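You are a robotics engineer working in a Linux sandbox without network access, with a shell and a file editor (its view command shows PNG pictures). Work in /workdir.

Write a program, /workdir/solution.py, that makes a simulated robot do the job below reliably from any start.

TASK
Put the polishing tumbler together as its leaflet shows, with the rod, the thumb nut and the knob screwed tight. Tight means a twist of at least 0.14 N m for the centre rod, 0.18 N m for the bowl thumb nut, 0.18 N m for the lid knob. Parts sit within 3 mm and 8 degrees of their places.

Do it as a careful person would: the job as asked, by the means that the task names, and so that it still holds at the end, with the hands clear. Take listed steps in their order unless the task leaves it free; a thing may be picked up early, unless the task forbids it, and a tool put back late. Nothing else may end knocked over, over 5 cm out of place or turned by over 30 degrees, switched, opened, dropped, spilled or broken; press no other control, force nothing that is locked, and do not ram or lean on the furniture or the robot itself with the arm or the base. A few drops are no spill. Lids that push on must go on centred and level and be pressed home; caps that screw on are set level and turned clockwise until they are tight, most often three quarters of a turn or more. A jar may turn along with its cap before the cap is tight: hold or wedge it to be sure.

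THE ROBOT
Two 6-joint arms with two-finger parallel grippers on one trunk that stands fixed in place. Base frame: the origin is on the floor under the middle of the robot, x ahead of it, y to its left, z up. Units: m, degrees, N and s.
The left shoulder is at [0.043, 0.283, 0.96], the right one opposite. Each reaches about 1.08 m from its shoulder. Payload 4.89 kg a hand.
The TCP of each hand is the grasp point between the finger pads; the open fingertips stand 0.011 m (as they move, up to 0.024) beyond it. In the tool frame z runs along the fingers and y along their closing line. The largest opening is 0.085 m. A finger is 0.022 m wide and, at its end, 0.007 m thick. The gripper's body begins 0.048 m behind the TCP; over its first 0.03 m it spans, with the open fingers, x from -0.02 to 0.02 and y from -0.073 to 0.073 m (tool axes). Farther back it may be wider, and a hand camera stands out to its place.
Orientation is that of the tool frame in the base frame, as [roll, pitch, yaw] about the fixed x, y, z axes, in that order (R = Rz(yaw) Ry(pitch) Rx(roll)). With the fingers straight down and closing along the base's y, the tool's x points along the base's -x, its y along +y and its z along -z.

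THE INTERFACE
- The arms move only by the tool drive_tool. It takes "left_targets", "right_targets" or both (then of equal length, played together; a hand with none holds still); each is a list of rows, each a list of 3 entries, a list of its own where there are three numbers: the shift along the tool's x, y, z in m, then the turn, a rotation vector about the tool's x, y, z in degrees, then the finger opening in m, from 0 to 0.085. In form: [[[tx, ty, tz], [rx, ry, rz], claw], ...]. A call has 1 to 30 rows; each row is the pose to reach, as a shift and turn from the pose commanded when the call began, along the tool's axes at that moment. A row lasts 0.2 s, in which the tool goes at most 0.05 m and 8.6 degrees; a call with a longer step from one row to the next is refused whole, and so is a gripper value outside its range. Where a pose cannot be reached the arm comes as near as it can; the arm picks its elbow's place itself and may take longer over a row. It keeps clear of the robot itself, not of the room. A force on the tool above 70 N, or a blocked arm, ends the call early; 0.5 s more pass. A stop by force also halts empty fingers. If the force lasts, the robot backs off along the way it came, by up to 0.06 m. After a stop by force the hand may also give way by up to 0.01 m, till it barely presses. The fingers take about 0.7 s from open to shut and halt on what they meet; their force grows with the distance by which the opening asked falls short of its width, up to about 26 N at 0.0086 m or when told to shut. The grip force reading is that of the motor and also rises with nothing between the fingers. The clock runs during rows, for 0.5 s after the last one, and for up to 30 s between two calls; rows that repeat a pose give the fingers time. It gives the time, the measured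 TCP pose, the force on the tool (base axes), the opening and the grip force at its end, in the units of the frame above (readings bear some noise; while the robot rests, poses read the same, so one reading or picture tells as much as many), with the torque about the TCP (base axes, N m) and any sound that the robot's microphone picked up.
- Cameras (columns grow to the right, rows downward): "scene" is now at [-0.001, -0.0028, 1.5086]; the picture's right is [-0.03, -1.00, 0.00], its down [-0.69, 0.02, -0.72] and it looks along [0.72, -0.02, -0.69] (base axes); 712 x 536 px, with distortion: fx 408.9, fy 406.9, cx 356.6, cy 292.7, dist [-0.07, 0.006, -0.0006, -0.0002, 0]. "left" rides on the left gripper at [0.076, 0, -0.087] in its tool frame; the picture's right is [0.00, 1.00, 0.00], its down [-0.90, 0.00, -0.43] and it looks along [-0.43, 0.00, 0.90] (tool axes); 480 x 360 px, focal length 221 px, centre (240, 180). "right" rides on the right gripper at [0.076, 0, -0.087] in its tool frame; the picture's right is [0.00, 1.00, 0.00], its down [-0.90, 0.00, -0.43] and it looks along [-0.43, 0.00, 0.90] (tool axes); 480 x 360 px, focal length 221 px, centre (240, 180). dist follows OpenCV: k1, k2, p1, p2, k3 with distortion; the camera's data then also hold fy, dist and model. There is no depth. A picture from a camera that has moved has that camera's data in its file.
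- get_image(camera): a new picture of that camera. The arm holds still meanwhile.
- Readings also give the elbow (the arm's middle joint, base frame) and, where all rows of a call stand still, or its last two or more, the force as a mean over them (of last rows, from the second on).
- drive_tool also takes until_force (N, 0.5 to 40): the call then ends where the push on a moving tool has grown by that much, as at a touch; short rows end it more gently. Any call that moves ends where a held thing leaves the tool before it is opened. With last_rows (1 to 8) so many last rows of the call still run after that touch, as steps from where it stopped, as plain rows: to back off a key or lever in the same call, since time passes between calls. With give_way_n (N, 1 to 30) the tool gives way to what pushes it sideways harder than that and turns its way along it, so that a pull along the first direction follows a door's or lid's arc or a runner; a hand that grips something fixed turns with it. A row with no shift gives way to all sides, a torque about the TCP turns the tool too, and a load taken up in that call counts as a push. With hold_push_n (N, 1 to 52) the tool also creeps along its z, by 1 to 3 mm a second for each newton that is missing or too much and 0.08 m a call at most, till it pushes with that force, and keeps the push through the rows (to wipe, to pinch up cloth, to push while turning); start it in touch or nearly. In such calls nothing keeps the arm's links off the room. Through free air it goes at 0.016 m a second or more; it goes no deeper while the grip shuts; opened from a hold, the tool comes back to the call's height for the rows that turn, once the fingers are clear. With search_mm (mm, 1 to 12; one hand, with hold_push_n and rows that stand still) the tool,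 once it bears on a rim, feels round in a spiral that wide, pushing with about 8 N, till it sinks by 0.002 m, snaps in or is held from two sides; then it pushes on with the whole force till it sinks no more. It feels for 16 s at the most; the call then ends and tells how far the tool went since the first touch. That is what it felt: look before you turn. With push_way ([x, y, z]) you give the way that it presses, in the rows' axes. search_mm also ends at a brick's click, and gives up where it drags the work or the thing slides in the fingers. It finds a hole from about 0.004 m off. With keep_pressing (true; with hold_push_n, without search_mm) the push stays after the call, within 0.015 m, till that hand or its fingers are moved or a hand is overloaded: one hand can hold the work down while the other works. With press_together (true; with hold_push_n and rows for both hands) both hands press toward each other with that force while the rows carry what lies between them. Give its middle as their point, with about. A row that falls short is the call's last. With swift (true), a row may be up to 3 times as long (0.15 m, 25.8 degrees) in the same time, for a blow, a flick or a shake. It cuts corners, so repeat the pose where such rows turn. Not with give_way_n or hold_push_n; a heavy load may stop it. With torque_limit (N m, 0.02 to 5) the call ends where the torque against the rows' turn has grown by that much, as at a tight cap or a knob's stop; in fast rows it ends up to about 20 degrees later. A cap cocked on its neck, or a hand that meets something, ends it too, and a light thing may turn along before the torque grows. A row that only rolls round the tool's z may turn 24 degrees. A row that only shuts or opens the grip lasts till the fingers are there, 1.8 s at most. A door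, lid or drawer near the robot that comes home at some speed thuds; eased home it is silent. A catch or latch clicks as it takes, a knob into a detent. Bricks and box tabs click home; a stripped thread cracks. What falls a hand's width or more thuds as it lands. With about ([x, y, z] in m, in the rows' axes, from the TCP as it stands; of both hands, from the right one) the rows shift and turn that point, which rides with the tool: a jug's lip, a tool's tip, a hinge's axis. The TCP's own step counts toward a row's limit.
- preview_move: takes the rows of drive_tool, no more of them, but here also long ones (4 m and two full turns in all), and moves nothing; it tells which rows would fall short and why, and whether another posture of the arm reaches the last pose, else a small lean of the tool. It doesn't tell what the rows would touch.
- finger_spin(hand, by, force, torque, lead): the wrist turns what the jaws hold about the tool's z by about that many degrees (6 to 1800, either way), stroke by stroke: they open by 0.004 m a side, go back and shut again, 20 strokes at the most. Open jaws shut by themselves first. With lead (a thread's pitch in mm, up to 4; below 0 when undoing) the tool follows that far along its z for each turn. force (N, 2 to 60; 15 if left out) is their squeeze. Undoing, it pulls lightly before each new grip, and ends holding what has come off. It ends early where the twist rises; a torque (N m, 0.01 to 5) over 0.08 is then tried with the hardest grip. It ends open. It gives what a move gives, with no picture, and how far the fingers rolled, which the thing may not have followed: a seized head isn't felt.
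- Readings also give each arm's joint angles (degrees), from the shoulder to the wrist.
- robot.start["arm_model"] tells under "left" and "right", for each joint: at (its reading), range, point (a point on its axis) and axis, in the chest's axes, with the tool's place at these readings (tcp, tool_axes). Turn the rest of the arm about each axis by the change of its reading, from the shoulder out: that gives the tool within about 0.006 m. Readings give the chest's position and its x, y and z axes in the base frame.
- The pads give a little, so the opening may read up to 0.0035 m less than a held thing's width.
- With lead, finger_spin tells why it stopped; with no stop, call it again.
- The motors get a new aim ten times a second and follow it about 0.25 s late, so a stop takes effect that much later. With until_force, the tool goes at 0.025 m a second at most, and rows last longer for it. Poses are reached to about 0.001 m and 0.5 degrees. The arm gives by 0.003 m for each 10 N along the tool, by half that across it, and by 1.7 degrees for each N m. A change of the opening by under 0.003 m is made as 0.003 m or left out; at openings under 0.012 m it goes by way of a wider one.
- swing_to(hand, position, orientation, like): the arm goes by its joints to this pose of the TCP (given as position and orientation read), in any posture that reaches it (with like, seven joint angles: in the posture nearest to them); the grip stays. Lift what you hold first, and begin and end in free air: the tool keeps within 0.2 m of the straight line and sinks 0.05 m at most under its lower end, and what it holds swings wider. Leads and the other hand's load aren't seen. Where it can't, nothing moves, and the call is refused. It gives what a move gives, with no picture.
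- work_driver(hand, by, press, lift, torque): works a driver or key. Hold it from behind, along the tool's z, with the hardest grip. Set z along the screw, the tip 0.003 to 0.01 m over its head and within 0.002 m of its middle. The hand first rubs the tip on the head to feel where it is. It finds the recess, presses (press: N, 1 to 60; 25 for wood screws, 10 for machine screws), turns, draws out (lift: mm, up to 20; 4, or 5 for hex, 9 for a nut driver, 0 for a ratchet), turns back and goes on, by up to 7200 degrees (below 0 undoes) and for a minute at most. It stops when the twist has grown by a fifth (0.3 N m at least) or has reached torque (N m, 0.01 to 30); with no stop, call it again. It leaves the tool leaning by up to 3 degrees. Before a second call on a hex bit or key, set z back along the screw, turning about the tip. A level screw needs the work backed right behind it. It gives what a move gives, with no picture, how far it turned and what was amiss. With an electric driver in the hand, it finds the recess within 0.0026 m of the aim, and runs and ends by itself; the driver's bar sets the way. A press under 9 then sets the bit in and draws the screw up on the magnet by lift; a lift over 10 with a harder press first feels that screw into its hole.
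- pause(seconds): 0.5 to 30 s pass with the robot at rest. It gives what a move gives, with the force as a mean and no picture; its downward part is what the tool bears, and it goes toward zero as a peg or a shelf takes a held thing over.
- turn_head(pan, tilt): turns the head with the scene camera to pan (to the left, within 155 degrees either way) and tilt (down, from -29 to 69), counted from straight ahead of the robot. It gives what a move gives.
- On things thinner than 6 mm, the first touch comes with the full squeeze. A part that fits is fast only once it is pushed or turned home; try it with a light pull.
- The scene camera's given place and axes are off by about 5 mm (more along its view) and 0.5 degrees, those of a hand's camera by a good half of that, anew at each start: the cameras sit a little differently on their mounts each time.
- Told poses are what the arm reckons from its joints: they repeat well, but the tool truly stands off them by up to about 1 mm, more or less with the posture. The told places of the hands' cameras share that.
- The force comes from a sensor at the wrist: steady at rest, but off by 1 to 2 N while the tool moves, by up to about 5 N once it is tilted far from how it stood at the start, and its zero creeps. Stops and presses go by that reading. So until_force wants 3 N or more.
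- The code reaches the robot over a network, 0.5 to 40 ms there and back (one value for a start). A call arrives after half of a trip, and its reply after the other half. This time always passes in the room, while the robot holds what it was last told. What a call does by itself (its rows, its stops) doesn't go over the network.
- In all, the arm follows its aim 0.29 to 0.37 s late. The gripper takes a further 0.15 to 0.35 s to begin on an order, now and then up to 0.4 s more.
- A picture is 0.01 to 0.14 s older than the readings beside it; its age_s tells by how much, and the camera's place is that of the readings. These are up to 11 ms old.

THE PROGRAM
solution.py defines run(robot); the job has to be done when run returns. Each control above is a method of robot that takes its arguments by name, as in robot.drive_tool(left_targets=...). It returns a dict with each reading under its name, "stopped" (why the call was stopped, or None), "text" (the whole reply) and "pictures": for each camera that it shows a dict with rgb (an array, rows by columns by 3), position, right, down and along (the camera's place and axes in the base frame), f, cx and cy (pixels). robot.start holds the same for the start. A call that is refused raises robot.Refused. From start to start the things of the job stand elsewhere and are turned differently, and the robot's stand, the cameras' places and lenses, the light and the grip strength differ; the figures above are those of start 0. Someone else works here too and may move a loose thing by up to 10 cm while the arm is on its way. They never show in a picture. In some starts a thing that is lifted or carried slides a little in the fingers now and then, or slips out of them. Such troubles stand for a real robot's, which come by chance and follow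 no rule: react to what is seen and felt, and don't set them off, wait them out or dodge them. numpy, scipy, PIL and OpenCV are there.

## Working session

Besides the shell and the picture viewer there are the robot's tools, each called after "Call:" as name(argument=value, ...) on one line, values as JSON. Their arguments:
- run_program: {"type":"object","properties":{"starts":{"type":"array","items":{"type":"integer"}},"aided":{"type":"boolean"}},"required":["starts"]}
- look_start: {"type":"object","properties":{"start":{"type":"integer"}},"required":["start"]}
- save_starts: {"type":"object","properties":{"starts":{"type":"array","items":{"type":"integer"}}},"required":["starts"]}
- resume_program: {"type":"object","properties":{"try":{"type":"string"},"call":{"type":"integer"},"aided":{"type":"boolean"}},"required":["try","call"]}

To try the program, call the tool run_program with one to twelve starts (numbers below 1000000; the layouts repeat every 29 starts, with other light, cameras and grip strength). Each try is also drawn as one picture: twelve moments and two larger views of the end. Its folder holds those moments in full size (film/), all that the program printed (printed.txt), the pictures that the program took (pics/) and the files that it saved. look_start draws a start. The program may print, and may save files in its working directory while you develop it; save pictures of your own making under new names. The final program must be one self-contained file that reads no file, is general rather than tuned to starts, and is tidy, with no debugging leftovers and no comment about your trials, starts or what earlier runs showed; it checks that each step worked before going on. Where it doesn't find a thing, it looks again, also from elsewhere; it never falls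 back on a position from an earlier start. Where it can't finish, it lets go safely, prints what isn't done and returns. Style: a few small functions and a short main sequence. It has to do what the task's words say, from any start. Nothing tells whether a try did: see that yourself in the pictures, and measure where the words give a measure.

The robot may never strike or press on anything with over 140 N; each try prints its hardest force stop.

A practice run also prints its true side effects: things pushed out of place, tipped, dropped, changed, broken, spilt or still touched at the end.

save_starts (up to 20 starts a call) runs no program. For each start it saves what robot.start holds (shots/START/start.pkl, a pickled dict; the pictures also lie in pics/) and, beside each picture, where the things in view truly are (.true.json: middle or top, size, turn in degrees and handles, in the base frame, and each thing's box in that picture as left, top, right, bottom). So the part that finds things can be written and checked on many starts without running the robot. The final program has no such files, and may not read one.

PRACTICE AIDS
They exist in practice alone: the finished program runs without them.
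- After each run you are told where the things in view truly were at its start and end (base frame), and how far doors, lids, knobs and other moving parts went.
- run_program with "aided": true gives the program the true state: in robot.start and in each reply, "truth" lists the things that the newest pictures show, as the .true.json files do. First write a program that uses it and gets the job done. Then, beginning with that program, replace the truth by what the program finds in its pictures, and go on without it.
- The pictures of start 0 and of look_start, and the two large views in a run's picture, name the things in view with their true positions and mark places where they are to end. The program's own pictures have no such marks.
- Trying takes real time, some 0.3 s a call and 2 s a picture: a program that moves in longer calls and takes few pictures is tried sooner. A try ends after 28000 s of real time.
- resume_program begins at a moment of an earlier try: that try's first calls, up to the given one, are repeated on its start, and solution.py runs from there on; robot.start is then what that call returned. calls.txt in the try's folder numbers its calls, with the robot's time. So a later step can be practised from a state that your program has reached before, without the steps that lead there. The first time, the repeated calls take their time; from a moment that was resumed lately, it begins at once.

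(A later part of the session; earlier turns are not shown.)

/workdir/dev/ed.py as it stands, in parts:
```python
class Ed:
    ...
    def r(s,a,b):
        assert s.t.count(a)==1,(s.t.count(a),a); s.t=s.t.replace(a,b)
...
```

```bash
cd /workdir; sed -n 800,1180p dev/main.py
```

```text
def approaches(part):
    """Tool axes that close across a part's axis and come from above."""
    spins = np.arange(0, 360, 15 if part.upright else 5) + heading(part.axis)
    pitches = range(-30, 31, 10) if part.upright or part.kind in LARGE else range(-180, 180, 9)
    frames = rot(lean(part.axis)) @ rot(np.outer(spins, UP))[:, None] @ down(0) @ rot(np.outer(pitches, (0, 1, 0)))
    return frames[(frames[..., 2, 2] < -0.55) & (abs(frames[..., 2, 1]) < 0.6)]


def grips(part):
    """Ways to grip a part: the tool's axes, the height and width of the part there, and the shift along x and y."""
    kind, lying_rod = part.kind, part.kind is ROD and not part.upright
    height = min(kind.grip + 7, kind.face) if part.upright or kind in LARGE else kind.level
    for axes, aside in product(approaches(part), {kind.aside, -kind.aside}):
        yield axes, height, kind.width, (0, aside)
        if lying_rod or kind in (CUSHION, WASHER):      # with the fingers' lower corners
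            yield axes, height, kind.width, (8 if axes[2, 0] > -0.1 else -8, aside)
        if lying_rod:                                   # by the shaft
            yield from ((axes, place, 6, (0, 0)) for place in (45, 60, 75))
    if kind is SPRING and abs(part.axis[2]) < 0.3:      # by the ends
        for side, pitch, shift in product((-90, 90), range(-40, 41, 10), (-6, 0, 6)):
            yield down(heading(part.axis) + side, pitch), height, kind.height, (shift, 0)


def grasps(arm, part, boards):
    """Each way in which fingers can close on a part without touching the ground."""
    kind, floor, body = part.kind, part.bottom, part.place(rings(part.kind.shape[0]))
    if part.upright and floor > TABLE_TOP + BOARD + 4 * MM:     # on a stand
        floor -= 4 * MM
    boards = boards[norm(boards - part.middle, axis=1) < 0.15]
    for axes, height, width, shift in grips(part):
        aim, along, opening = part.at(height) + axes[:, :2] @ shift * MM, part.axis @ axes, (width + 12) * MM
        tips = aim + np.outer((-1, 1), axes[:, 1]) * (opening / 2 + 5 * MM)
        ground = max(floor, TABLE_TOP + BOARD * (cdist(tips[:, :2], boards[:, :2]) < 0.015).any())
        beyond = min(((tips[:, 2].min() - ground) / MM - 0.8 - 11 * abs(axes[2, 0])) / -axes[2, 2], 7)
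        if along[2] < -0.5 and (part.upright or kind.colour != 'steel'):
            beyond = min(beyond, (height - kind.grip - (11 - abs(shift[0])) * abs(along[0])) / -along[2])
        bite = beyond + min(abs(kind.face - height), 8) * abs(along[2])
        tcp = aim + axes[:, 2] * (beyond * MM - fingertips(width * MM))
        if bite > 2.5 and beyond > -1 and (width >= kind.width or clearance(tcp, axes, opening, body) > 2):
            cost = height + 150 / bite + 4 * abs(shift[0])
            yield Grasp(arm, replace(part), tcp, axes, width * MM, opening, bite * MM, cost)


def free_grasps(bench, arms, part, obstacles):
    """The grasps of a part that these arms can make, the easiest first."""
    options = [grasp for arm in arms for grasp in grasps(arm, part, bench.boards)]
    for grasp in options:
        grasp.cost += grasp.effort(grasp.part, obstacles) + 20 * (grasp.arm is not bench.gauged_by)
        grasp.cost += 150 * sum(norm(grasp.tcp - failed.tcp) < 0.015 and norm(grasp.axes - failed.axes) < 0.8
                                for failed in bench.failed)
    return sorted((grasp for grasp in options if grasp.cost < np.inf), key=lambda grasp: grasp.cost)


def easiest(options, places, obstacles, rise=0.03):
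    """The grasp and the goal, among these, that take the least effort; None if none of them go together."""
    best, choice = np.inf, None
    for grasp, place in product(options, places):
        shaky = place.kind is ROD and place.upright and grasp.bite < 8 * MM
        if grasp.cost < best and not shaky:
            for spin in range(0, 360, 90 if place.kind is PLATE else 15):
                goal = replace(place, turn=place.turn + spin)
                total = grasp.cost + grasp.effort(goal, obstacles, rise)
                if total < best:
                    best, choice = total, (grasp, goal)
    return choice


def way_to_seat(bench, part, options):
    """A grasp and a goal that bring a part straight to its seat, if it is due and lies well enough."""
    kind, seat = part.kind, bench.seat(bench.done)
    if kind is not seat.kind or (kind not in REVERSIBLE and tilt(part.axis) > (1 if kind is ROD else 70)):
        return None
    seat.foot = seat.at(kind.above)
    obstacles = bench.obstacles(part)
    return easiest([grasp for grasp in options if grasp.arm is bench.turner or not kind.torque],
                   [seat, seat.pointing(-UP)] if kind in REVERSIBLE else [seat],
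                   obstacles[norm((obstacles - seat.foot)[:, :2], axis=1) > 0.025],
                   bench.top(seat.foot, seat.foot, part) + 0.01 - seat.foot[2])


def free_places(bench, arm, part, obstacles, swing=None):
    """Some bare places near by on which a part can stand, or lie pointing by this swing away from the arm."""
    kind, table, places = part.kind, bench.table, []
    margin, stretch = (0.006, 0.1) if kind in LARGE else (0.03, MM)
    sole, _ = min(sum(kind.shape, []), key=lambda ring: ring[1])
    spots = [spot for spot, radius in bench.spots if radius > sole * MM and norm(arm.short(spot + 0.15 * UP)) < stretch]
    spots.sort(key=lambda spot: sum(norm(spot - point) for point in (part.foot, bench.base.foot, arm.shoulder))
               - 10 * min(table.from_front(spot), 0.15))
    for spot in spots:
        place = Part(kind, spot, UP, part.turn)
        if swing is not None:
            place = Part(kind, spot + kind.width / 2 * MM * UP, rz(heading(arm.shoulder - spot) + swing)[:, 0])
        points = place.points()[::3]
        room = min(*table.from_front(points), *table.from_wall(points), cdist(points[:, :2], obstacles[:, :2]).min())
        if (room > margin and all(norm(place.foot - other.foot) > 0.04 for other in places)
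                and (not bench.reserved or bench.reserved.room(points) > 10)):
            places.append(place)
        if len(places) == 8:
            break
    return places


def way_aside(bench, part, options):
    """A grasp and a goal that stand a part on a bare place, or else lay it down so that it can be stood up."""
    if not options:
        return None
    obstacles = bench.obstacles(part)
    arm = bench.turner if part.kind.torque else bench.nearest_arm(bench.base, part)
    stands = free_places(bench, arm, part, obstacles)
    way = easiest(options, stands, obstacles)
    if way or part.kind in LARGE:
        return way
    for swing in (0, 30, -30, 60, -60, 90, -90, 135, -135, 180):
        for place in free_places(bench, arm, part, obstacles, swing):
            way = easiest(options, [place], obstacles)
            if way and easiest(free_grasps(bench, [arm], place, obstacles), stands, obstacles):
                return way
    return None


def plan(bench, arms, part):
    """A grasp and a goal for a part, and whether that goal is its seat; None if no hand gets at it."""
    options = free_grasps(bench, arms, part, bench.obstacles(part))
    direct = way_to_seat(bench, part, options)
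    way = direct or way_aside(bench, part, options)
    return way and (*way, bool(direct))


def look_and_plan(bench, part):
    """Plan for a part after measuring it, and the tumbler, from the hand that is to take it."""
    for _ in bench.arms:
        draft = plan(bench, bench.arms, part)
        arm = draft[0].arm if draft else bench.nearest_arm(part)
        if bench.gauged_by is not arm:
            gauge(bench, arm)
        if not part.felt:
            inspect(bench, arm, part)
        choice = plan(bench, [arm], part)
        if choice:
            return choice
    return None


def in_the_way(bench, part):
    """Each loose part without which this one would be much easier to take, and the grasp that it bars."""
    def best(*without):
        return free_grasps(bench, bench.arms, part, bench.obstacles(part, *without))[:1]

    worth_it = min((grasp.cost for grasp in best()), default=np.inf) - 100
    for other in bench.loose:
        if worth_it > 0 and other is not part and cdist(part.points(), other.points()).min() < 0.12:
            yield from ((other, grasp) for grasp in best(other) if grasp.cost < worth_it)


def next_move(bench):
    """The part that is due, or one that is in its way, and the plan for it."""
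    kind = LEAFLET[bench.done]
    due = [part for part in bench.loose if part.kind is kind]
    for wanted in sorted(due, key=lambda part: -part.felt - part.score * (1 + 0.3 * part.upright)):
        for part, barred in [*in_the_way(bench, wanted), (wanted, None)]:
            bench.reserved = barred
            choice = look_and_plan(bench, part)
            if choice:
                return part, *choice
        bench.vain.append(wanted.middle)
    raise Trouble(f'no hand gets at the {kind.name}' if due else f'the {kind.name} is not to be seen')


# ---------------------------------------------------------------- handling

def pick(bench, grasp):
    """Grip a part and note the tool pose at which it sits centred between the fingers."""
    arm, kind, tcp, axes = grasp.arm, grasp.part.kind, grasp.tcp, grasp.axes
    before = tcp - axes[:, 2] * (kind.height - kind.grip + 10 if grasp.part.upright else 35) * MM
    arm.opening = grasp.opening
    bench.failed.append(grasp)
    travel(bench, arm, before, axes)
    if arm.creep(tcp, step=3 * MM):
        if (tcp - arm.tcp) @ axes[:, 2] > 0.6 * grasp.bite:
            raise Trouble(f'the fingers met something on their way to the {kind.name}')
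        arm.move(arm.tcp + MM * UP, axes)
    arm.fingers(0)
    if not grasp.holds():
        raise Trouble(f'the fingers missed the {kind.name}')
    bench.failed.pop()
    grasp.tcp, grasp.axes = arm.tcp + axes[:, 1] * ((tcp - arm.tcp) @ axes[:, 1]), arm.axes


def lower(bench, grasp, part, goal, drop):
    """Carry a part to a goal, the last stretch by touch."""
    arm, (tcp, axes) = grasp.arm, grasp.bringing(goal)
    travel(bench, arm, tcp + drop * UP, axes, part)
    if not grasp.holds():
        raise Trouble(f'the {part.kind.name} slipped out')
    arm.creep(tcp if part.kind is CUSHION else tcp - 6 * MM * UP)


def put_down(bench, grasp, part, goal):
    lower(bench, grasp, part, goal, 0.02)
    let_go(grasp.arm, part.kind)
    part.foot, part.axis, part.turn, part.felt = goal.foot, goal.axis, goal.turn, False
    back_off(grasp.arm, part.kind)


def skirt(bench, grasp, part, goal):
    """Carry a spring round the base to its post: no finger could fetch it out of the base's hole."""
    arm, centre, (tcp, axes) = grasp.arm, bench.base.foot, grasp.bringing(goal)
    post = heading(goal.foot - centre)
    swing = (heading(part.foot - centre) - post + 180) % 360 - 180
    for angle in np.sign(swing) * np.arange(30, abs(swing) - 30, 60)[::-1]:
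        place = arm.within(centre + rz(post + angle) @ (0.1, 0, 0.15) + (tcp - goal.foot) * (1, 1, 0), axes)
        if arm.room(place, axes, grasp.width, bench.scenery) > 20:
            travel(bench, arm, place, axes, part)


def on_post(arm):
    """Tell by a light push sideways whether the spring in hand stands on a post."""
    start = arm.tcp
    held = arm.drive([(point, arm.axes) for point in line(start, start + 5 * MM * arm.axes[:, 1], 0.3 * MM)],
                     until_force=3)
    arm.move(start, arm.axes)
    return bool(held)


def insert(bench, grasp, part, goal):
    """Bring a part down on its post, stud or rod, feeling for the hole; put it aside if it won't go home."""
    arm, kind, home = grasp.arm, part.kind, grasp.bringing(goal)[0][2]
    top = max(fitted.at(fitted.kind.height)[2] for fitted in bench.tumbler())
    if kind is SPRING:
        skirt(bench, grasp, part, goal)
    lower(bench, grasp, part, goal, top - TABLE_TOP + (12 - kind.seat - kind.above) * MM)
    for _ in range(2):
        if arm.tcp[2] > home + 2.5 * MM:
            arm.drive([(arm.tcp, arm.axes)] * 5, hold_push_n=6, search_mm=5, push_way=(-UP @ arm.axes).tolist())
            arm.creep(np.r_[arm.tcp[:2], home - 6 * MM])
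    if abs(arm.tcp[2] - home) > 4.5 * MM or (kind is SPRING and not on_post(arm)):
        bench.failed.append(grasp)
        _, place = way_aside(bench, part, [grasp] * (kind in (SPRING, ROD))) or (grasp, grasp.part)
        put_down(bench, grasp, part, place)
        raise Trouble(f'the {kind.name} did not go home')


def let_go(arm, kind):
    arm.fingers(min(arm.width + (8 if kind is CUSHION else 12) * MM, WIDE_OPEN))


def back_off(arm, kind):
    arm.move(arm.tcp - arm.axes[:, 2] * (kind.face - kind.grip + 12) * MM, arm.axes)


def screw(arm, seat):
    """Turn a threaded part down till it stops the wrist twice, with as much torque to spare as the grip allows."""
    kind, last = seat.kind, None
    axes = rot(-lean(-arm.axes[:, 2])) @ arm.axes
    for index, spare in enumerate((1.4, 1.4, 1.4, 1.3, 1.25, 1.2, 1.15, 1.1, 1.05, 1.05)):
        proud = max(kind.above - 2.6 * PITCH * index, 0.5)
        arm.move(seat.at(proud + kind.grip + fingertips(kind.width * MM) / MM), axes)
        reply = arm.robot.finger_spin(hand=arm.side, by=1080, force=30, torque=kind.torque * spare, lead=PITCH)
        stopped = arm.read(reply)
        if stopped and stopped == last:
            return 'torque asked' in stopped
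        last = stopped
    return False


def feel(arm, seat):
    """Touch a fitted part from above and return by how many mm it stands too high."""
    kind = seat.kind
    face, gap = seat.at(kind.face), (kind.width / 2 + 2 * kind.aside) * MM
    yaw = heading(face - arm.shoulder)
    frames = [rot(-lean(-arm.axes[:, 2])) @ arm.axes] + [down(yaw, pitch) for pitch in range(5, 50, 5)]
    axes = next((frame for frame in frames if arm.reaches(face - 0.06 * frame[:, 2], frame)), arm.axes)
    touch = tcp_for(face, axes, gap, face[2] - 3 * MM * abs(axes[2, 0]))
    arm.opening = gap
    arm.move(np.r_[touch[:2], max(arm.tcp[2], touch[2] + 0.014)], axes)
    arm.creep(touch - 8 * MM * UP, step=1.5 * MM)
    return (arm.tcp[2] - touch[2]) / MM


def slide(bench, arm, way):
    """Slide the tumbler over the table, by the base's wall or the motor plate's hub."""
    crown = bench.crown()
    handles = free_grasps(bench, [arm], crown, np.vstack([bench.scenery, *(part.points() for part in bench.loose)]))
    if not handles:
        raise Trouble('no hand gets at the tumbler')
    pick(bench, min(handles, key=lambda grasp: grasp.cost + norm(grasp.tcp - arm.shoulder) / MM))
    arm.creep(arm.tcp + way + 3 * MM * unit(way), force=30, step=3 * MM)
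    arm.move(arm.tcp - 2 * MM * unit(way), arm.axes)
    let_go(arm, crown.kind)
    back_off(arm, crown.kind)
    bench.base.foot = bench.base.foot + way


def draw_near(bench):
    """Choose the arm that turns the screws, and bring the tumbler into its reach while it is still low."""
    base = bench.base
    arm = bench.turner = bench.nearest_arm(base, *(part for part in bench.loose if part.kind.torque))
    gauge(bench, arm)
    way = arm.short(base.at(250))
    if norm(way) > 3 * MM and bench.done <= LEAFLET.index(ROD):
        slide(bench, arm, way)
        gauge(bench, arm)


def fit_in(bench, grasp, part, goal):
    """Seat the part in hand and screw it tight if it has a thread; tell whether it then feels right."""
    arm, kind, seat = grasp.arm, part.kind, bench.seat(bench.done)
    insert(bench, grasp, part, goal)
    let_go(arm, kind)
    tight = kind.torque and screw(arm, seat)
    back_off(arm, kind)
    excess = feel(arm, seat)
    part.foot, part.axis, part.turn, part.felt = seat.at(excess), UP, seat.turn, True
    if excess < -min(0.65 * kind.height, 5):
        raise Trouble(f'the {kind.name} is not on its seat')
    if kind.torque and not (tight and excess < 2.5):
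        raise GiveUp(f'the {kind.name} does not screw down tight')
    return excess < 2.5 and (kind is not PLATE or lies_true(bench, arm, part))


def handle(bench):
    """Move one part; tell whether that finished the step."""
    part, grasp, goal, final = next_move(bench)
    pick(bench, grasp)
    if not final:
        put_down(bench, grasp, part, goal)
        return False
    if not fit_in(bench, grasp, part, goal):
        bench.failed.append(grasp)
        return False
    bench.loose.remove(part)
    bench.done, bench.vain, bench.failed = bench.done + 1, [], []
    if part.kind is PLATE or bench.done == LEAFLET.index(PLATE):
        bench.gauged_by = None
    return True


def free_hands(bench):
    """Set down what a hand still holds, let go, and lift the hands clear."""
    for arm in bench.arms:
        if arm.opening == 0:
            if arm.width > 3 * MM:
                arm.creep(np.r_[arm.tcp[:2], TABLE_TOP])
            arm.fingers(min(arm.width + 12 * MM, WIDE_OPEN))
        park(bench, arm)


def do_step(bench):
    """Fit the next part of the leaflet, looking anew after each trouble."""
    lost = bench.base is None
    for _ in range(ATTEMPTS):
        try:
            if lost:
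                free_hands(bench)
                survey(bench)
                draw_near(bench)
                lost = False
            if handle(bench):
                return
        except Trouble as trouble:
            print(f'{LEAFLET[bench.done].name}: {trouble}')
            lost = True
    raise GiveUp(f'the {LEAFLET[bench.done].name} could not be fitted')


def run(robot):
    bench = Bench(robot)
    try:
        while bench.done < len(LEAFLET):
            do_step(bench)
    except (GiveUp, robot.Refused) as reason:
        print(f'Stopped: {reason}. Not done:', ', '.join(kind.name for kind in LEAFLET[bench.done:]))
    try:
        free_hands(bench)
    except (Trouble, robot.Refused) as reason:
        print(f'The hands are not clear: {reason}')
```

```bash
cd /workdir; cat dev/debug.py; cat dev/ed.py; cat dev/t28.py; cat dev/logs.py; ls runs | tail -40
```

```text
# ================================================================ DEBUG LAYER
import pickle as _pk, time as _time, traceback as _tb
np.set_printoptions(suppress=True, linewidth=220, precision=1)
_DROP = {}; _LATE = 1; _STOP = 99; _DRAG = ()
_D = {'clock': 0, 'truth': [], 'pics': [], 'sum': [], 't0': _time.time()}
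_TN = {'base': 'tumbler base', 'spring': 'coil spring', 'motor plate': 'motor plate', 'cushion': 'rubber cushion', 'centre rod': 'centre rod', 'bowl': 'tumbler bowl', 'thumb nut': 'bowl thumb nut', 'lid': 'tumbler lid', 'washer': 'lid washer', 'knob': 'lid knob'}
def _log(*a): print('[%4.0f #%d]' % (_D['clock'], _D.get('n', 0)), *a)
def _err(part):
    c = part.at(part.kind.height / 2)
    T = [t for t in _D['truth'] or [] if t['name'] == _TN[part.kind.name]]
    s = '%s at %s tilt %.0f hd %.0f turn %.1f sc %.2f' % (part.kind.name, (part.foot - TABLE_TOP * UP) * 1000, tilt(part.axis), heading(part.axis), part.turn, part.score)
    if T:
        t = min(T, key=lambda t: norm(c - t['centre']))
        s += ' | ERR %s tilt %s turn %.0f' % ((c - t['centre']) * 1000, t['tilt'], (t['yaw'] + 45) % 90)
    return s
class _Robot:
    def __init__(s, r): s.r = r; s.start = r.start; s.Refused = r.Refused
    def __getattr__(s, name):
        def call(**kw):
            key = next((k for k in kw if 'targets' in k), None); dropped = False
            if _D.get('drop') is not None and name == 'drive_tool' and len(kw) == 1 and kw[key][0][2] == 0:
                rows = kw[key]; d = norm(np.diff([[0, 0, 0]] + [w[0] for w in rows], axis=0), axis=1).cumsum()
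                if d[-1] > _D['drop']:
                    i = int(np.searchsorted(d, _D['drop'])); rows = (rows + rows[-1:] * 3)[:min(i + 4, 30)]
                    kw[key] = [[w[0], w[1], _D['dropw'] if j >= i else 0] for j, w in enumerate(rows)]; dropped = True; _D['drop'] = None
                else: _D['drop'] -= d[-1]
            if _D.get('late') and name == 'drive_tool' and len(kw) == 1 and kw[key][0][2] == 0:
                a, goal, lim = _D['late']; rows = kw[key]; hit = [norm((a.tcp + a.axes @ w[0] - goal)[:2]) < lim for w in rows]
                if any(hit):
                    i = hit.index(True); rows = (rows + rows[-1:] * 3)[:min(i + 4, 30)]
                    kw[key] = [[w[0], w[1], _D['dropw'] if j >= i else 0] for j, w in enumerate(rows)]; dropped = True; _D['late'] = None; _log('LATE DROP %.0f' % (lim * 1000))
            r = getattr(s.r, name)(**kw); _D['n'] = _D.get('n', 0) + 1
            if dropped:
                r = dict(s.r.drive_tool(**{key: [[[0, 0, 0], [0, 0, 0], 0]]}), stopped='DROP'); _D['n'] += 1
            _D['clock'] = r.get('clock', _D['clock'])
            if name == 'get_image':
                _D['truth'] = r.get('truth'); p = r['pictures'][kw['camera']]
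                _D['pics'].append({**{k: v for k, v in p.items() if k != 'rgb'}, 'png': cv2.imencode('.png', p['rgb'])[1], 'n': _D['n'], 'side': kw['camera'], 'truth': r.get('truth'), 'tag': _D.get('tag')})
                return r
            std = ('clock', 'left_', 'right_', 'chest', 'head', 'left joints', 'right joints', 'stops so far')
            extra = ' | '.join(l.split('; the commanded')[0] for l in r['text'].split('\n') if not l.startswith(std)).replace('the force on the tool changed by as much as was asked', 'touch')
            side = kw.get('hand') or ('left' if 'left_targets' in kw else 'right')
            if extra or norm(r[side + '_contact_force']) > 7:
                _log('     ', side[0], name, [k for k in kw if 'targets' not in k], (np.array(r[side + '_position']) - TABLE_TOP * UP) * 1000, 'F', r[side + '_contact_force'], 'w %.1f' % (r[side + '_width'] * 1000), extra)
            return r
        return call
def _wrap(name, before=None, after=None):
    f = globals()[name]
    def g(*a, **k):
        if before: before(*a, **k)
        try: r = f(*a, **k)
        except Trouble as e:
            if name in ('handle', 'survey', 'draw_near', 'free_hands'): _log('TROUBLE', e); _D['sum'].append('T%d:%s' % (a[0].done, ' '.join(w for w in str(e).split('): ')[-1].split(';')[0].split() if w not in 'the it to be is their on' + LEAFLET[min(a[0].done, 11)].name)[:16]))
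            raise
        if after: after(r, *a, **k)
        return r
    globals()[name] = g
def _tag(b, what): _D['tag'] = (what, _pk.dumps({'done': b.done, 'mount': {a.side: a.mount for a in b.arms}, 'tint': {a.side: a.tint for a in b.arms}, 'base': b.base and (b.base.foot, b.base.turn), 'loose': [(p.kind.name, p.foot, p.axis, p.turn) for p in b.loose]}))
_wrap('survey', lambda b: _tag(b, 'survey'), lambda r, b: [_log('  survey', _err(p).split(' | ')[0]) for p in [b.base] + b.loose])
_wrap('gauge', lambda b, a: _tag(b, 'gauge'), lambda r, b, a: _log('gauge', a.side, _err(b.crown()), 'mount', a.mount))
_wrap('inspect', lambda b, a, p: _tag(b, 'inspect %d' % b.loose.index(p)), lambda r, b, a, p: _log('inspect', a.side, _err(p)))
_wrap('pick', lambda b, g: _log('  pick tool tilt %.0f roll %.0f width %.0f open %.0f bite %.1f cost %.0f' % (tilt(-g.axes[:, 2]), g.arm.posture(g.tcp, g.axes)[2], g.width * 1000, g.opening * 1000, g.bite * 1000, g.cost)), lambda r, b, g: (_D.update(hold=(g.part, g.tcp, g.axes)), _arm_drop(b, g), _log('  gripped w %.1f' % (g.arm.width * 1000), (g.tcp - TABLE_TOP * UP) * 1000)))
def _arm_drop(b, g):
    _D['drop'] = None; rng = _D['rng']
    if b.done not in _D.setdefault('tried', set()) and rng.random() < _DROP.get(g.part.kind.name, 0):
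        _D['drop'] = rng.uniform(0.04, 0.16 if rng.random() > _LATE else 0.12 + norm(g.part.foot - b.base.foot)); _D['dropw'] = g.width + 0.012
    _D['tried'].add(b.done); _D['late'] = None
def _arm_late(b, g, p, goal):
    rng = _D['rng']; first = _D.setdefault('first', rng.integers(3, 11))
    if _LATE and b.done >= first and b.done not in _D.setdefault('tried2', set()):
        _D['tried2'].add(b.done); _D['dropw'] = g.width + 0.012
        _D['late'] = (g.arm, g.bringing(goal)[0], rng.uniform(0.005, 0.06 if p.kind is SPRING else 0.14 if p.kind in LARGE else 0.1))
_wrap('insert', _arm_late)
def _inhand(r, b, a, tcp, axes, load=None):
    if load is not None and _D['aided']:
        _D['tag'] = ('hand', None); a.robot.get_image(camera=a.side); p, t, x = _D['hold']; R = a.axes @ x.T
        _log('  in hand', _err(replace(p, foot=a.tcp + R @ (p.foot - t), axis=R @ p.axis, turn=(p.turn + heading(R[:, 0])) % 90)), 'tool tilt %.0f yaw %.0f w %.1f' % (tilt(-axes[:, 2]), heading(axes[:, 1]) - 90, a.width * 1000))
def _inhand2(r, b, a, tcp, axes, load=None):
    if not _D.get('skirt'): _inhand(r, b, a, tcp, axes, load)
_wrap('travel', None, _inhand2); _wrap('skirt', lambda *a: _D.update(skirt=1), lambda *a: _D.update(skirt=0))
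_wrap('on_post', None, lambda r, a: _log('  on post', r))
_wrap('lower', None, lambda r, b, g, p, goal, *_: _log('  lowered', (g.arm.tcp - g.bringing(goal)[0]) * 1000))
_wrap('insert', None, lambda r, b, g, p, goal, *_: _log('  inserted', (g.arm.tcp - g.bringing(goal)[0]) * 1000))
def _felt(r, a, seat):
    _log('  FELT %s %.1f' % (seat.kind.name, r)); _D['sum'].append('%s%.0f' % (seat.kind.name.split()[-1][0], r))
    if _D['aided']: _D['tag'] = ('felt', None); a.robot.get_image(camera=a.side); _log('  seat', _err(seat))
_wrap('feel', None, _felt); _wrap('handle'); _wrap('draw_near'); _wrap('free_hands')
def _stop(b):
    if b.done >= _STOP: raise GiveUp('debug stop')
    if b.done in _DRAG:
        a = b.turner; w = a.within; d = 0.015 * unit((a.shoulder - b.base.foot) * (1, 1, 0))
        a.within = lambda tcp, axes: tcp + d if abs(tcp[2] - 0.99) < 1e-6 and norm(tcp - b.base.at(250)) < 1e-6 else w(tcp, axes)
        try: draw_near(b)
        except Trouble: free_hands(b); survey(b)
        del a.within
_wrap('do_step', _stop); _wrap('lies_true', lambda b, a, p: _tag(b, 'true'), lambda r, b, a, p: _log('  lies true', r, _err(p)))
_run = run
if _LATE: ATTEMPTS = 6
def run(robot):
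    _D['aided'] = 'truth' in robot.start; _D['rng'] = np.random.default_rng()
    if 'scene' not in robot.start['pictures']: robot.start['pictures']['scene'] = robot.get_image(camera='scene')['pictures']['scene']
    try: _run(_Robot(robot))
    except Exception: _tb.print_exc(); print(_tb.format_exc()); _D['sum'].append('EXC')
    _pk.dump({'start': {k: v for k, v in robot.start.items()}, 'pics': _D['pics']}, open('log.pkl', 'wb'))
    print(' ' * 2500)
    print('SUM t=%.0f real=%.0f' % (_D['clock'], _time.time() - _D['t0']), ' '.join(k + ('x%d' % n if n > 1 else '') for k, n in ((k, len(list(g))) for k, g in __import__('itertools').groupby(_D['sum']))))
class Ed:
    def __init__(s,f='/workdir/dev/main.py'): s.f=f; s.t=open(f).read()
    def __enter__(s): return s
    def __exit__(s,e,*a):
        if not e: open(s.f,'w').write(s.t)
    def r(s,a,b):
        assert s.t.count(a)==1,(s.t.count(a),a); s.t=s.t.replace(a,b)
    def span(s,a,b,new):
        i=s.t.index(a); j=s.t.index(b,i); s.t=s.t[:i]+new+s.t[j:]
    def fn(s,name,new):
        i=s.t.index('\ndef '+name+'(')+1; j=s.t.find('\n\n\n',i)
        s.t=s.t[:i]+new.strip('\n')+(s.t[j:] if j>0 else '\n') if new else s.t[:i]+s.t[j+3:]
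# Monte-Carlo: a part moved by up to 10 cm; can the planner get it to its seat?   t28.py kinds n runs...
from t13 import *
rng=np.random.default_rng(1); tot={}
for run in sys.argv[3:]:
    b0=bench_of(run); L0=b0.loose
    for i,k in list(enumerate(LEAFLET))[3:]:
        if not any(w in k.name for w in sys.argv[1].split(',')): continue
        for trial in range(int(sys.argv[2])):
            b=b0; b.done=i; b.vain=[]; b.failed=[]
            b.loose=[replace(p) for p in L0 if p.kind in LEAFLET[max(i,4):]]+[replace(rng.choice([p for p in L0 if p.kind is SPRING]))]*(i==3)
            p=[p for p in b.loose if p.kind is k][0]; obs=b.obstacles(p)
            for _ in range(200):
                d=rz(rng.uniform(0,360))[:,0]*rng.uniform(0.04,0.1); q=p
                if k is ROD or (k is SPRING and rng.random()<0.6): q=p.pointing(rz(rng.uniform(0,360))[:,0])
                q=replace(q,foot=q.foot+d); on=cdist([q.middle[:2]],b.boards[:,:2]).min()<0.008
                q.foot=q.foot+(TABLE_TOP+on*BOARD-q.bottom)*UP
                inside=any(norm((q.middle-o.foot)[:2])<o.kind.shape[0][-1][0]*MM for o in b.loose+[b.base] if o is not p)
                if cdist(q.points()[:,:2],obs[:,:2]).min()>0.003 and not inside and b.table.from_front(q.points()).min()>0: break
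            p.foot,p.axis=q.foot,q.axis; o=play(b); bad='NONE' in o or o.count('[')>=5
            t=tot.setdefault(k.name,[0,0]); t[0]+=bad; t[1]+=1
            if bad: print(run[4:],k.name,(q.middle*1000).astype(int),'hd %.0f tilt %.0f wall %.0f reach %.0f near %.0f'%(heading(q.axis),tilt(q.axis),b.table.from_wall(q.middle)*1000,1000*min(norm((q.middle-a.shoulder)[:2]) for a in b.arms),1000*cdist(q.points(),obs).min()),o[-60:],flush=True)
print(tot)
import sys,pickle,glob; sys.path.insert(0,'/workdir/dev')
import main
from main import *
from PIL import Image
np.set_printoptions(suppress=True,linewidth=220,precision=1)
TN={'base': 'tumbler base', 'spring': 'coil spring', 'motor plate': 'motor plate', 'cushion': 'rubber cushion', 'centre rod': 'centre rod', 'bowl': 'tumbler bowl', 'thumb nut': 'bowl thumb nut', 'lid': 'tumbler lid', 'washer': 'lid washer', 'knob': 'lid knob'}
KN={k.name:k for k in LEAFLET+[BASE]}
def groups(run):
    """yield (what, n, bench, views, truth)"""
    L=pickle.load(open(f'/workdir/runs/{run}/log.pkl','rb'))
    class R: start=L['start']
    b=Bench(R); G=[]
    for p in L['pics']:
        if not G or G[-1][0] is not p['tag']: G.append((p['tag'],[]))
        G[-1][1].append(p)
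    for tag,P in G:
        def load(tag=tag,P=P):
            A={a.side:a for a in b.arms}
            if tag[1]:
                S=pickle.loads(tag[1]); b.done=S['done']
                b.base=S['base'] and Part(BASE,S['base'][0],UP,S['base'][1])
                b.loose=[Part(KN[n],f,a,t) for n,f,a,t in S['loose']]
                for k,a in A.items(): a.mount,a.tint=S['mount'][k],S['tint'][k]
            V=[]
            for p in P:
                p=dict(p,rgb=cv2.imdecode(p['png'],1)); a=A[p['side']]
                if a.tint is None: a.tint=table_tint(p['rgb'])
                V.append(View(p,a))
            return b,V
        name=None
        if tag[0].startswith('inspect'): name=pickle.loads(tag[1])['loose'][int(tag[0].split()[1])][0]
        T={}
        for p in P:
            for t in p['truth'] or []: T[(t['name'],*np.round(t['centre'],2))]=t
        yield tag[0],name,P[-1]['n'],load,list(T.values())
def crop(v,c,r=60,size=300,parts=(),m=None):
    u=v.project(c); s=size/(2*r)
    M=np.array([[s,0,-(u[0]-r)*s],[0,s,-(u[1]-r)*s]])
    src=v.picture['rgb'] if m is None else np.dstack([((v.maps[m]+1)*127)]*2+[(v.maps[m]*v.clear+1)*127]).astype(np.uint8)
    im=cv2.warpAffine(src,M,(size,size),flags=cv2.INTER_CUBIC)
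    for p in parts:
        for q in outline(p,v,True)[1]: cv2.circle(im,tuple(((q-u+r)*s).round().astype(int).tolist()),1,(0,255,255) if m is None else (255,0,0),-1)
    return im
def save(rows):
    w=max(sum(i.shape[1] for i in r) for r in rows)
    Image.fromarray(np.vstack([np.pad(np.hstack(r),((0,0),(0,w-sum(i.shape[1] for i in r)),(0,0))) for r in rows])).save('/workdir/pics/m.png')
if __name__=='__main__':
    rows=[]
    for a in sys.argv[1:]:
        run,n=a.split(':')[:2]; r=int((a.split(':')+[60])[2])
        for what,name,k,load,T in groups(run):
            if name and k>=int(n):
                b,V=load(); p=b.loose[int(what.split()[1])]
                c=p.at(p.kind.height/2)
                rows.append([crop(v,c,r,260) for v in V[:3]]+[crop(v,c,r,260,m=p.kind.colour,parts=[p]) for v in V[:3]]); break
    save(rows)
014_start4
014_start5
014_start6
014_start7
014_start9
015_start9
016_start9
017_start9
018_start9
019_start9
020_start29
020_start31
020_start32
020_start33
020_start34
020_start37
020_start39
020_start40
020_start41
020_start42
020_start43
020_start9
021_start32
022_start32
023_start39
024_start58
024_start59
024_start60
024_start61
024_start62
024_start63
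024_start64
024_start65
024_start69
024_start71
024_start72
024_start73
026_start100
026_start62
026_start65
```

```bash
cd /workdir/dev; python - <<'E'
from ed import Ed
with Ed() as e:
    e.r("cost = height + 150 / bite + 4 * abs(shift[0])","cost = height + 500 / bite ** 1.5 + 4 * abs(shift[0])")
E
cat t13.py; export OMP_NUM_THREADS=1; (timeout 550 python t13.py all 024_start58 024_start59 024_start61 > o1.txt 2>&1 &  timeout 550 python t13.py all 024_start60 024_start63 024_start64 > o2.txt 2>&1; wait); cat o1.txt o2.txt
```

```text
# planner check from logged first surveys: t13.py kinds runs...
from logs import *
import time,os
def bench_of(run):
    what,name,n,load,T=next(groups(run)); b,V=load(); f=f'/workdir/dev/cache_{run}.pkl'
    if not os.path.exists(f):
        main.survey_views=lambda bench: V
        survey(b); g=b.table.grid
        boards=b.boards
        pickle.dump((b.table,b.base.foot,b.scenery,b.spots,boards,[(p.kind.name,p.foot,p.axis,p.score) for p in b.loose]),open(f,'wb'))
    b.table,foot,b.scenery,b.spots,b.boards,L=pickle.load(open(f,'rb'))
    for a in b.arms: a.table=b.table
    b.base=Part(BASE,foot,UP); b.loose=[Part(KN[n],f,a,0,s) for n,f,a,s in L]
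    a=b.arms[1]; b.base.foot+=a.within(b.base.at(250),down(heading(b.base.foot-a.shoulder)))-b.base.at(250); b.gauged_by=b.turner=a
    return b
def fake_inspect(b,arm,p): pass
main.inspect=fake_inspect; main.gauge=lambda b,arm: setattr(b,'gauged_by',arm)
def play(b):
    o=''; t1=time.time()
    for _ in range(5):
        try: p,g,goal,final=next_move(b)
        except Trouble: o+=' NONE'; p=[p for p in b.loose if p.kind is LEAFLET[b.done]][0]; break
        o+=' %s%d:%s%.0f>%.0f'%(p.kind.name[-4:].strip(),tilt(p.axis),g.arm.side[0],tilt(-g.axes[:,2]),tilt(-g.bringing(goal)[1][:,2]))+('(w%d o%d c%d)'%(g.width*1000,g.opening*1000,g.cost) if p.kind is ROD else '')+'b%d'%(g.bite*1000)+('' if final else str((goal.foot*1000).astype(int)))
        p.foot,p.axis=goal.foot,goal.axis
        if final: break
    b.loose.remove(p); return o+' %.0fs'%(time.time()-t1)
if __name__=='__main__':
  for run in sys.argv[2:]:
    b=bench_of(run); out=[]
    for i,k in enumerate(LEAFLET):
        b.done=i
        if sys.argv[1]=='all' or any(w in k.name for w in sys.argv[1].split(',')): out.append(play(b))
        else: b.loose.remove([p for p in b.loose if p.kind is k][0])
    print(run[4:],' |'.join(out),flush=True)
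start58  ring0:l10>10b13 1s | ring0:l0>0b14 1s | ring90:l36>54b6 1s | ring90:l36>54b6 1s | late0:l10>10b13 0s | hion0:l0>0b5 1s | bowl0:r0>0b11[ 890 -275  748] rod90:r27>20(w25 o37 c151)b5[785  69 752] rod90:r45>45(w25 o37 c106)b11[725  69 740] rod0:r0>0(w25 o37 c46)b8 50s | bowl0:r10>10b10 2s | nut0:r10>10b9 1s | lid0:r0>0b12 1s | sher0:r0>0b4 1s | knob0:r10>10b13 1s
start59  ring0:r10>10b13 3s | ring0:r0>0b14 2s | ring0:l0>0b14 1s | ring0:r10>10b13 2s | late0:l10>10b13 0s | hion0:r0>0b5 1s | rod90:r10>1(w6 o18 c112)b7[ 910 -405  760] rod90:r45>45(w25 o37 c110)b11[760   0 740] rod0:r0>0(w25 o37 c47)b8 32s | bowl0:r0>0b11 1s | nut0:r0>0b10 1s | lid0:r0>0b12 1s | sher0:r0>0b4 1s | knob0:r0>0b14 1s
start61  ring0:l10>10b13 1s | ring0:l0>0b14 1s | ring0:l0>0b14 1s | ring0:l10>10b13 2s | late0:l0>0b14 0s | hion0:l0>0b5 2s | rod90:r39>54(w25 o37 c140)b9[758  68 740] rod0:r0>0(w25 o37 c47)b8 5s | bowl0:r10>10b10 1s | nut0:r0>0b5 1s | lid0:r0>0b12 1s | sher0:r0>0b4 1s | knob0:r0>0b14 1s
start60  ring0:r0>0b14 1s | ring0:r0>0b14 1s | ring0:r0>0b14 1s | ring90:r36>54b6 2s | late0:r0>0b14 0s | hion0:r0>0b5 2s | rod90:r10>9(w6 o18 c101)b8[ 385 -830  760] rod90:r36>54(w25 o37 c94)b8[ 385 -873  748] rod0:r0>0(w25 o37 c46)b8 35s | bowl0:r0>0b11 1s | nut0:r0>0b10 1s | lid0:r0>0b12 2s | sher0:r10>10b4 1s | knob0:r0>0b14 1s
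start63  ring0:l10>10b13 1s | ring0:l0>0b14 1s | ring0:l0>0b14 2s | ring90:l36>54b6 1s | late0:l10>10b13 0s | hion0:l0>0b5 2s | rod90:r27>33(w25 o37 c80)b8[ 832 -337  760] rod90:r36>54(w25 o37 c74)b11[730  23 740] rod0:r0>0(w25 o37 c47)b8 49s | bowl0:r10>10b10 2s | nut0:r0>0b10 1s | lid0:r0>0b12 1s | sher0:r0>0b4 1s | knob0:r10>10b8 0s
start64  ring0:r0>0b14 2s | ring0:r0>0b14 2s | ring90:l36>54b6 1s | ring0:l10>10b13 2s | late0:l0>0b14 0s | hion0:l0>0b5 2s | rod90:r10>10(w25 o37 c62)b8[724 -96 752] rod90:r36>54(w25 o37 c77)b11[695   8 740] rod0:r0>0(w25 o37 c46)b8 46s | bowl0:r0>0b11 1s | nut0:r0>0b10 1s | lid0:r0>0b12 1s | sher0:r0>0b4 1s | knob0:r0>0b14 1s
```

```bash
cd /workdir; cat dev/main.py dev/debug.py > solution.py; python -c "import solution"
```

```text
(no output)
```

Call:
run_program(starts=[87,88,89,90,92,93,94,95,96,97,98,99], aided=true)

```text
start 87: the program ran to its end; ended at 914 s after 397 calls; force stops 0; side effects: none; picture: runs/027_start87/film.png
truly, at the start (base frame, m): tumbler base middle [0.884, -0.028, 0.771], turned -82.0 degrees; coil spring middle [0.827, 0.085, 0.748], turned 179.0 degrees; coil spring middle [0.879, 0.079, 0.748], turned -179.0 degrees; coil spring middle [0.892, 0.165, 0.763], turned -135.0 degrees; coil spring middle [0.875, 0.24, 0.763], turned -76.0 degrees; motor plate middle [0.965, 0.27, 0.792], turned -90.0 degrees; rubber cushion middle [0.795, 0.27, 0.762], turned -90.0 degrees; tumbler bowl middle [0.933, -0.274, 0.783], turned -88.0 degrees; tumbler lid middle [0.737, -0.247, 0.76], turned 103.0 degrees; lid washer middle [0.749, -0.381, 0.758], turned -87.0 degrees; centre rod middle [1.064, -0.361, 0.752], turned -125.0 degrees; bowl thumb nut middle [0.941, -0.404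, 0.755], turned 174.0 degrees; lid knob middle [0.83, -0.415, 0.757], turned -17.0 degrees
truly, at the end (base frame, m): tumbler base middle [0.847, -0.041, 0.771], turned -82.0 degrees; coil spring middle [0.816, -0.083, 0.805], turned 152.0 degrees; coil spring middle [0.806, -0.01, 0.805], turned 123.0 degrees; coil spring middle [0.879, 0.0, 0.805], turned 147.0 degrees; coil spring middle [0.889, -0.073, 0.805], turned -107.0 degrees; motor plate middle [0.971, 0.191, 0.788], turned 33.0 degrees; rubber cushion middle [0.795, 0.271, 0.762], turned -90.0 degrees; tumbler bowl middle [0.933, -0.274, 0.783], turned -88.0 degrees; tumbler lid middle [0.737, -0.247, 0.76], turned 103.0 degrees; lid washer middle [0.749, -0.381, 0.758], turned -87.0 degrees; centre rod middle [1.064, -0.361, 0.752], turned -125.0 degrees; bowl thumb nut middle [0.941, -0.404, 0.755], turned 174.0 degrees; lid knob middle [0.83, -0.415, 0.757], turned -17.0 degrees
                                                                                                                                                                                                                                                                                                                                                                                                                                                                                                                                                                                                                                                                                                                                                                                                                                                                                                                                                                                                                                                                                                                                                                                                                                                                                                                                                                                                                                                                                         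                                                                                                                                                                                                                                                                                                                                                                                                                                                                                                                                                                                                                                                                                                                                                                                                                                                                                                                                                                                                                                                   
SUM t=914 real=994 s-1 s-0x3 T4:DROP T4:no hand getsx5

start 88: the program ran to its end; ended at 1153 s after 460 calls; force stops 0; side effects: none; picture: runs/027_start88/film.png
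truly, at the start (base frame, m): tumbler base middle [0.857, -0.082, 0.771], turned -100.0 degrees; coil spring middle [0.786, 0.043, 0.755], turned 176.0 degrees; coil spring middle [0.85, 0.131, 0.763], turned 171.0 degrees; coil spring middle [0.802, 0.089, 0.763], turned -37.0 degrees; coil spring middle [0.862, 0.042, 0.755], turned 178.0 degrees; motor plate middle [0.915, 0.22, 0.792], turned -90.0 degrees; rubber cushion middle [0.745, 0.22, 0.762], turned -90.0 degrees; tumbler bowl middle [0.93, -0.289, 0.783], turned -91.0 degrees; tumbler lid middle [0.75, -0.287, 0.76], turned -91.0 degrees; lid washer middle [0.709, -0.431, 0.758], turned -91.0 degrees; centre rod middle [0.999, -0.416, 0.76], turned 72.0 degrees; bowl thumb nut middle [0.89, -0.467, 0.755], turned -99.0 degrees; lid knob middle [0.788, -0.45, 0.757], turned -95.0 degrees; spring board middle [0.83, 0.18, 0.752], turned -90.0 degrees
truly, at the end (base frame, m): tumbler base middle [0.857, -0.082, 0.771], turned -100.0 degrees; coil spring middle [0.827, -0.039, 0.805], turned -133.0 degrees; coil spring middle [0.814, -0.112, 0.805], turned 100.0 degrees; motor plate middle [0.857, -0.081, 0.814], turned -99.0 degrees; tumbler bowl middle [0.856, -0.081, 0.864], turned -71.0 degrees; tumbler lid middle [0.75, -0.287, 0.76], turned -91.0 degrees; lid washer middle [0.709, -0.431, 0.758], turned -91.0 degrees; centre rod middle [0.857, -0.081, 0.892], turned 125.0 degrees; lid knob middle [0.788, -0.45, 0.757], turned -95.0 degrees
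                                                                                                                                                                                                                                                                                                                                                                                                                                                                                                                                                                                                                                                                                                                                                                                                                                                                                                                                                                                                                                                                                                                                                                                                                                                                                                                                                                                                                                                                                                                                                                                                                                                                                                                                                                                                                                                                                                                                                                                                                                                                                                                                                                                                                                                                                                                                                                                                                                                                                                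                                
SUM t=1153 real=1314 s-0x3 s0 p-0 c0 r-0 b-0 T8:DROP T8:not seenx5

start 89: the program ran to its end; ended at 1723 s after 627 calls; force stops 0; side effects: none; picture: runs/027_start89/film.png
truly, at the start (base frame, m): tumbler base middle [0.551, -0.53, 0.771], turned -126.0 degrees; coil spring middle [0.55, -0.337, 0.748], turned -51.0 degrees; coil spring middle [0.662, -0.409, 0.763], turned -122.0 degrees; coil spring middle [0.607, -0.355, 0.763], turned -126.0 degrees; coil spring middle [0.744, -0.465, 0.763], turned -139.0 degrees; motor plate middle [0.842, -0.387, 0.792], turned -139.0 degrees; rubber cushion middle [0.73, -0.259, 0.762], turned -139.0 degrees; tumbler bowl middle [0.492, -0.746, 0.783], turned -135.0 degrees; tumbler lid middle [0.364, -0.619, 0.76], turned -135.0 degrees; lid washer middle [0.234, -0.693, 0.758], turned -135.0 degrees; centre rod middle [0.456, -0.86, 0.76], turned -139.0 degrees; bowl thumb nut middle [0.308, -0.822, 0.755], turned -85.0 degrees; lid knob middle [0.287, -0.72, 0.757], turned 131.0 degrees; bowl board middle [0.393, -0.718, 0.754], turned -135.0 degrees
truly, at the end (base frame, m): tumbler base middle [0.551, -0.53, 0.771], turned -126.0 degrees; coil spring middle [0.559, -0.582, 0.805], turned -93.0 degrees; coil spring middle [0.542, -0.478, 0.805], turned -101.0 degrees; coil spring middle [0.499, -0.539, 0.805], turned -147.0 degrees; coil spring middle [0.602, -0.521, 0.805], turned -174.0 degrees; motor plate middle [0.551, -0.53, 0.814], turned 145.0 degrees; rubber cushion middle [0.55, -0.529, 0.827], turned -172.0 degrees; tumbler bowl middle [0.551, -0.53, 0.864], turned -122.0 degrees; tumbler lid middle [0.551, -0.53, 0.906], turned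 -110.0 degrees; lid washer middle [0.521, -0.546, 0.905], turned -61.0 degrees; centre rod middle [0.551, -0.53, 0.892], turned 2.0 degrees; lid knob middle [0.287, -0.72, 0.757], turned 131.0 degrees; bowl board middle [0.393, -0.718, 0.754], turned -135.0 degrees
                                                                                                                                                                                                                                                                                                                                                                                                                                                                                                                                                                                                                                                                                                                                                                                                                                                                                                                                                                                                                                                                                                                                                                                                                                                                                                                                                                                                                                                                                                                                                                                                                                                                                                                                                                                                                                                                                                                                                                                                                                                                                                                                                                                                                     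                                                                                                                                                                                                                                                
SUM t=1723 real=2425 s0x2 s-0x2 T4:did not go homex2 p0 c0 r-1 b-0 n-0 l0 T10:DROP T10:not where T10:not seenx3 T10:not where

start 90: the program ran to its end; ended at 1509 s after 634 calls; force stops 0; side effects: none; picture: runs/027_start90/film.png
truly, at the start (base frame, m): tumbler base middle [0.87, -0.015, 0.771], turned -94.0 degrees; coil spring middle [0.742, 0.143, 0.763], turned -84.0 degrees; coil spring middle [0.734, 0.107, 0.763], turned 57.0 degrees; coil spring middle [0.91, 0.13, 0.763], turned 146.0 degrees; coil spring middle [0.788, 0.124, 0.763], turned -173.0 degrees; motor plate middle [0.913, 0.286, 0.792], turned -84.0 degrees; rubber cushion middle [0.744, 0.269, 0.762], turned -84.0 degrees; tumbler bowl middle [0.925, -0.23, 0.783], turned -90.0 degrees; tumbler lid middle [0.745, -0.23, 0.76], turned -90.0 degrees; lid washer middle [0.705, -0.375, 0.758], turned -90.0 degrees; centre rod middle [1.033, -0.4, 0.752], turned -72.0 degrees; bowl thumb nut middle [0.801, -0.423, 0.751], turned 36.0 degrees; lid knob middle [0.764, -0.359, 0.757], turned -137.0 degrees; bowl board middle [0.835, -0.28, 0.754], turned -90.0 degrees
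truly, at the end (base frame, m): tumbler base middle [0.84, -0.025, 0.771], turned -94.0 degrees; coil spring middle [0.8, -0.06, 0.805], turned -53.0 degrees; coil spring middle [0.805, 0.014, 0.805], turned 139.0 degrees; motor plate middle [0.839, -0.024, 0.814], turned 177.0 degrees; tumbler bowl middle [0.839, -0.024, 0.864], turned 130.0 degrees; tumbler lid middle [0.745, -0.23, 0.76], turned -90.0 degrees; lid washer middle [0.705, -0.375, 0.758], turned -90.0 degrees; centre rod middle [0.839, -0.024, 0.892], turned 43.0 degrees; bowl thumb nut middle [0.85, -0.058, 0.84], turned -116.0 degrees; lid knob middle [0.764, -0.359, 0.757], turned -137.0 degrees
                                                                                                                                                                                                                                                                                                                                                                                                                                                                                                                                                                                                                                                                                                                                                                                                                                                                                                                                                                                                                                                                                                                                                                                                                                                                                                                                                                                                                                                                                                                                                                                                                                                                                                                                                                                            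                                                                                                                                                                                                                                                                                                                                                                                                                                                                                                                                                                                                                                                                                               
SUM t=1509 real=1646 s-1 s0x2 s-0 T4:DROP p-1 T5:DROP c-0 T6:DROP r-1 T7:DROP b-0 T8:DROP T8:not seenx5

start 92: the program ran to its end; ended at 1452 s after 538 calls; force stops 0; side effects: none; picture: runs/027_start92/film.png
truly, at the start (base frame, m): tumbler base middle [0.844, -0.027, 0.771], turned -99.0 degrees; coil spring middle [0.853, 0.082, 0.748], turned 1.0 degrees; coil spring middle [0.675, 0.143, 0.763], turned -111.0 degrees; coil spring middle [0.889, 0.091, 0.755], turned -95.0 degrees; coil spring middle [0.798, 0.112, 0.763], turned 24.0 degrees; motor plate middle [0.915, 0.27, 0.792], turned -90.0 degrees; rubber cushion middle [0.745, 0.27, 0.762], turned -90.0 degrees; tumbler bowl middle [0.925, -0.23, 0.783], turned -90.0 degrees; tumbler lid middle [0.745, -0.23, 0.76], turned -90.0 degrees; lid washer middle [0.705, -0.375, 0.758], turned -90.0 degrees; centre rod middle [1.019, -0.408, 0.76], turned -22.0 degrees; bowl thumb nut middle [0.921, -0.394, 0.755], turned 63.0 degrees; lid knob middle [0.772, -0.427, 0.753], turned -111.0 degrees; spring board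 middle [0.83, 0.23, 0.752], turned -90.0 degrees; bowl board middle [0.835, -0.28, 0.754], turned -90.0 degrees
truly, at the end (base frame, m): tumbler base middle [0.845, -0.027, 0.771], turned -99.0 degrees; coil spring middle [0.887, 0.004, 0.805], turned 45.0 degrees; motor plate middle [0.845, -0.027, 0.814], turned -98.0 degrees; tumbler bowl middle [0.845, -0.028, 0.864], turned -70.0 degrees; tumbler lid middle [0.816, -0.08, 0.913], turned -71.0 degrees; lid washer middle [0.705, -0.375, 0.758], turned -90.0 degrees; lid knob middle [0.772, -0.427, 0.753], turned -112.0 degrees
                                                                                                                                                                                                                                                                                                                                                                                                                                                                                                                                                                                                                                                                                                                                                                                                                                                                                                                                                                                                                                                                                                                                                                                                                                                                                                                                                                                                                                                                                                                                                                                                                                                                                                                                                                                                                                                                          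                                                                                                                                                                                                                                                                                                                                                                                                                                                                                                                                                                                                   
SUM t=1452 real=1892 s-0x3 s-1 p-0 c-1 r-1 b-0 T8:held thing left  n-0 T9:DROP T9:tumbler not wherx4 T9:not where was

start 93: the program ran to its end; ended at 925 s after 402 calls; force stops 0; side effects: none; picture: runs/027_start93/film.png
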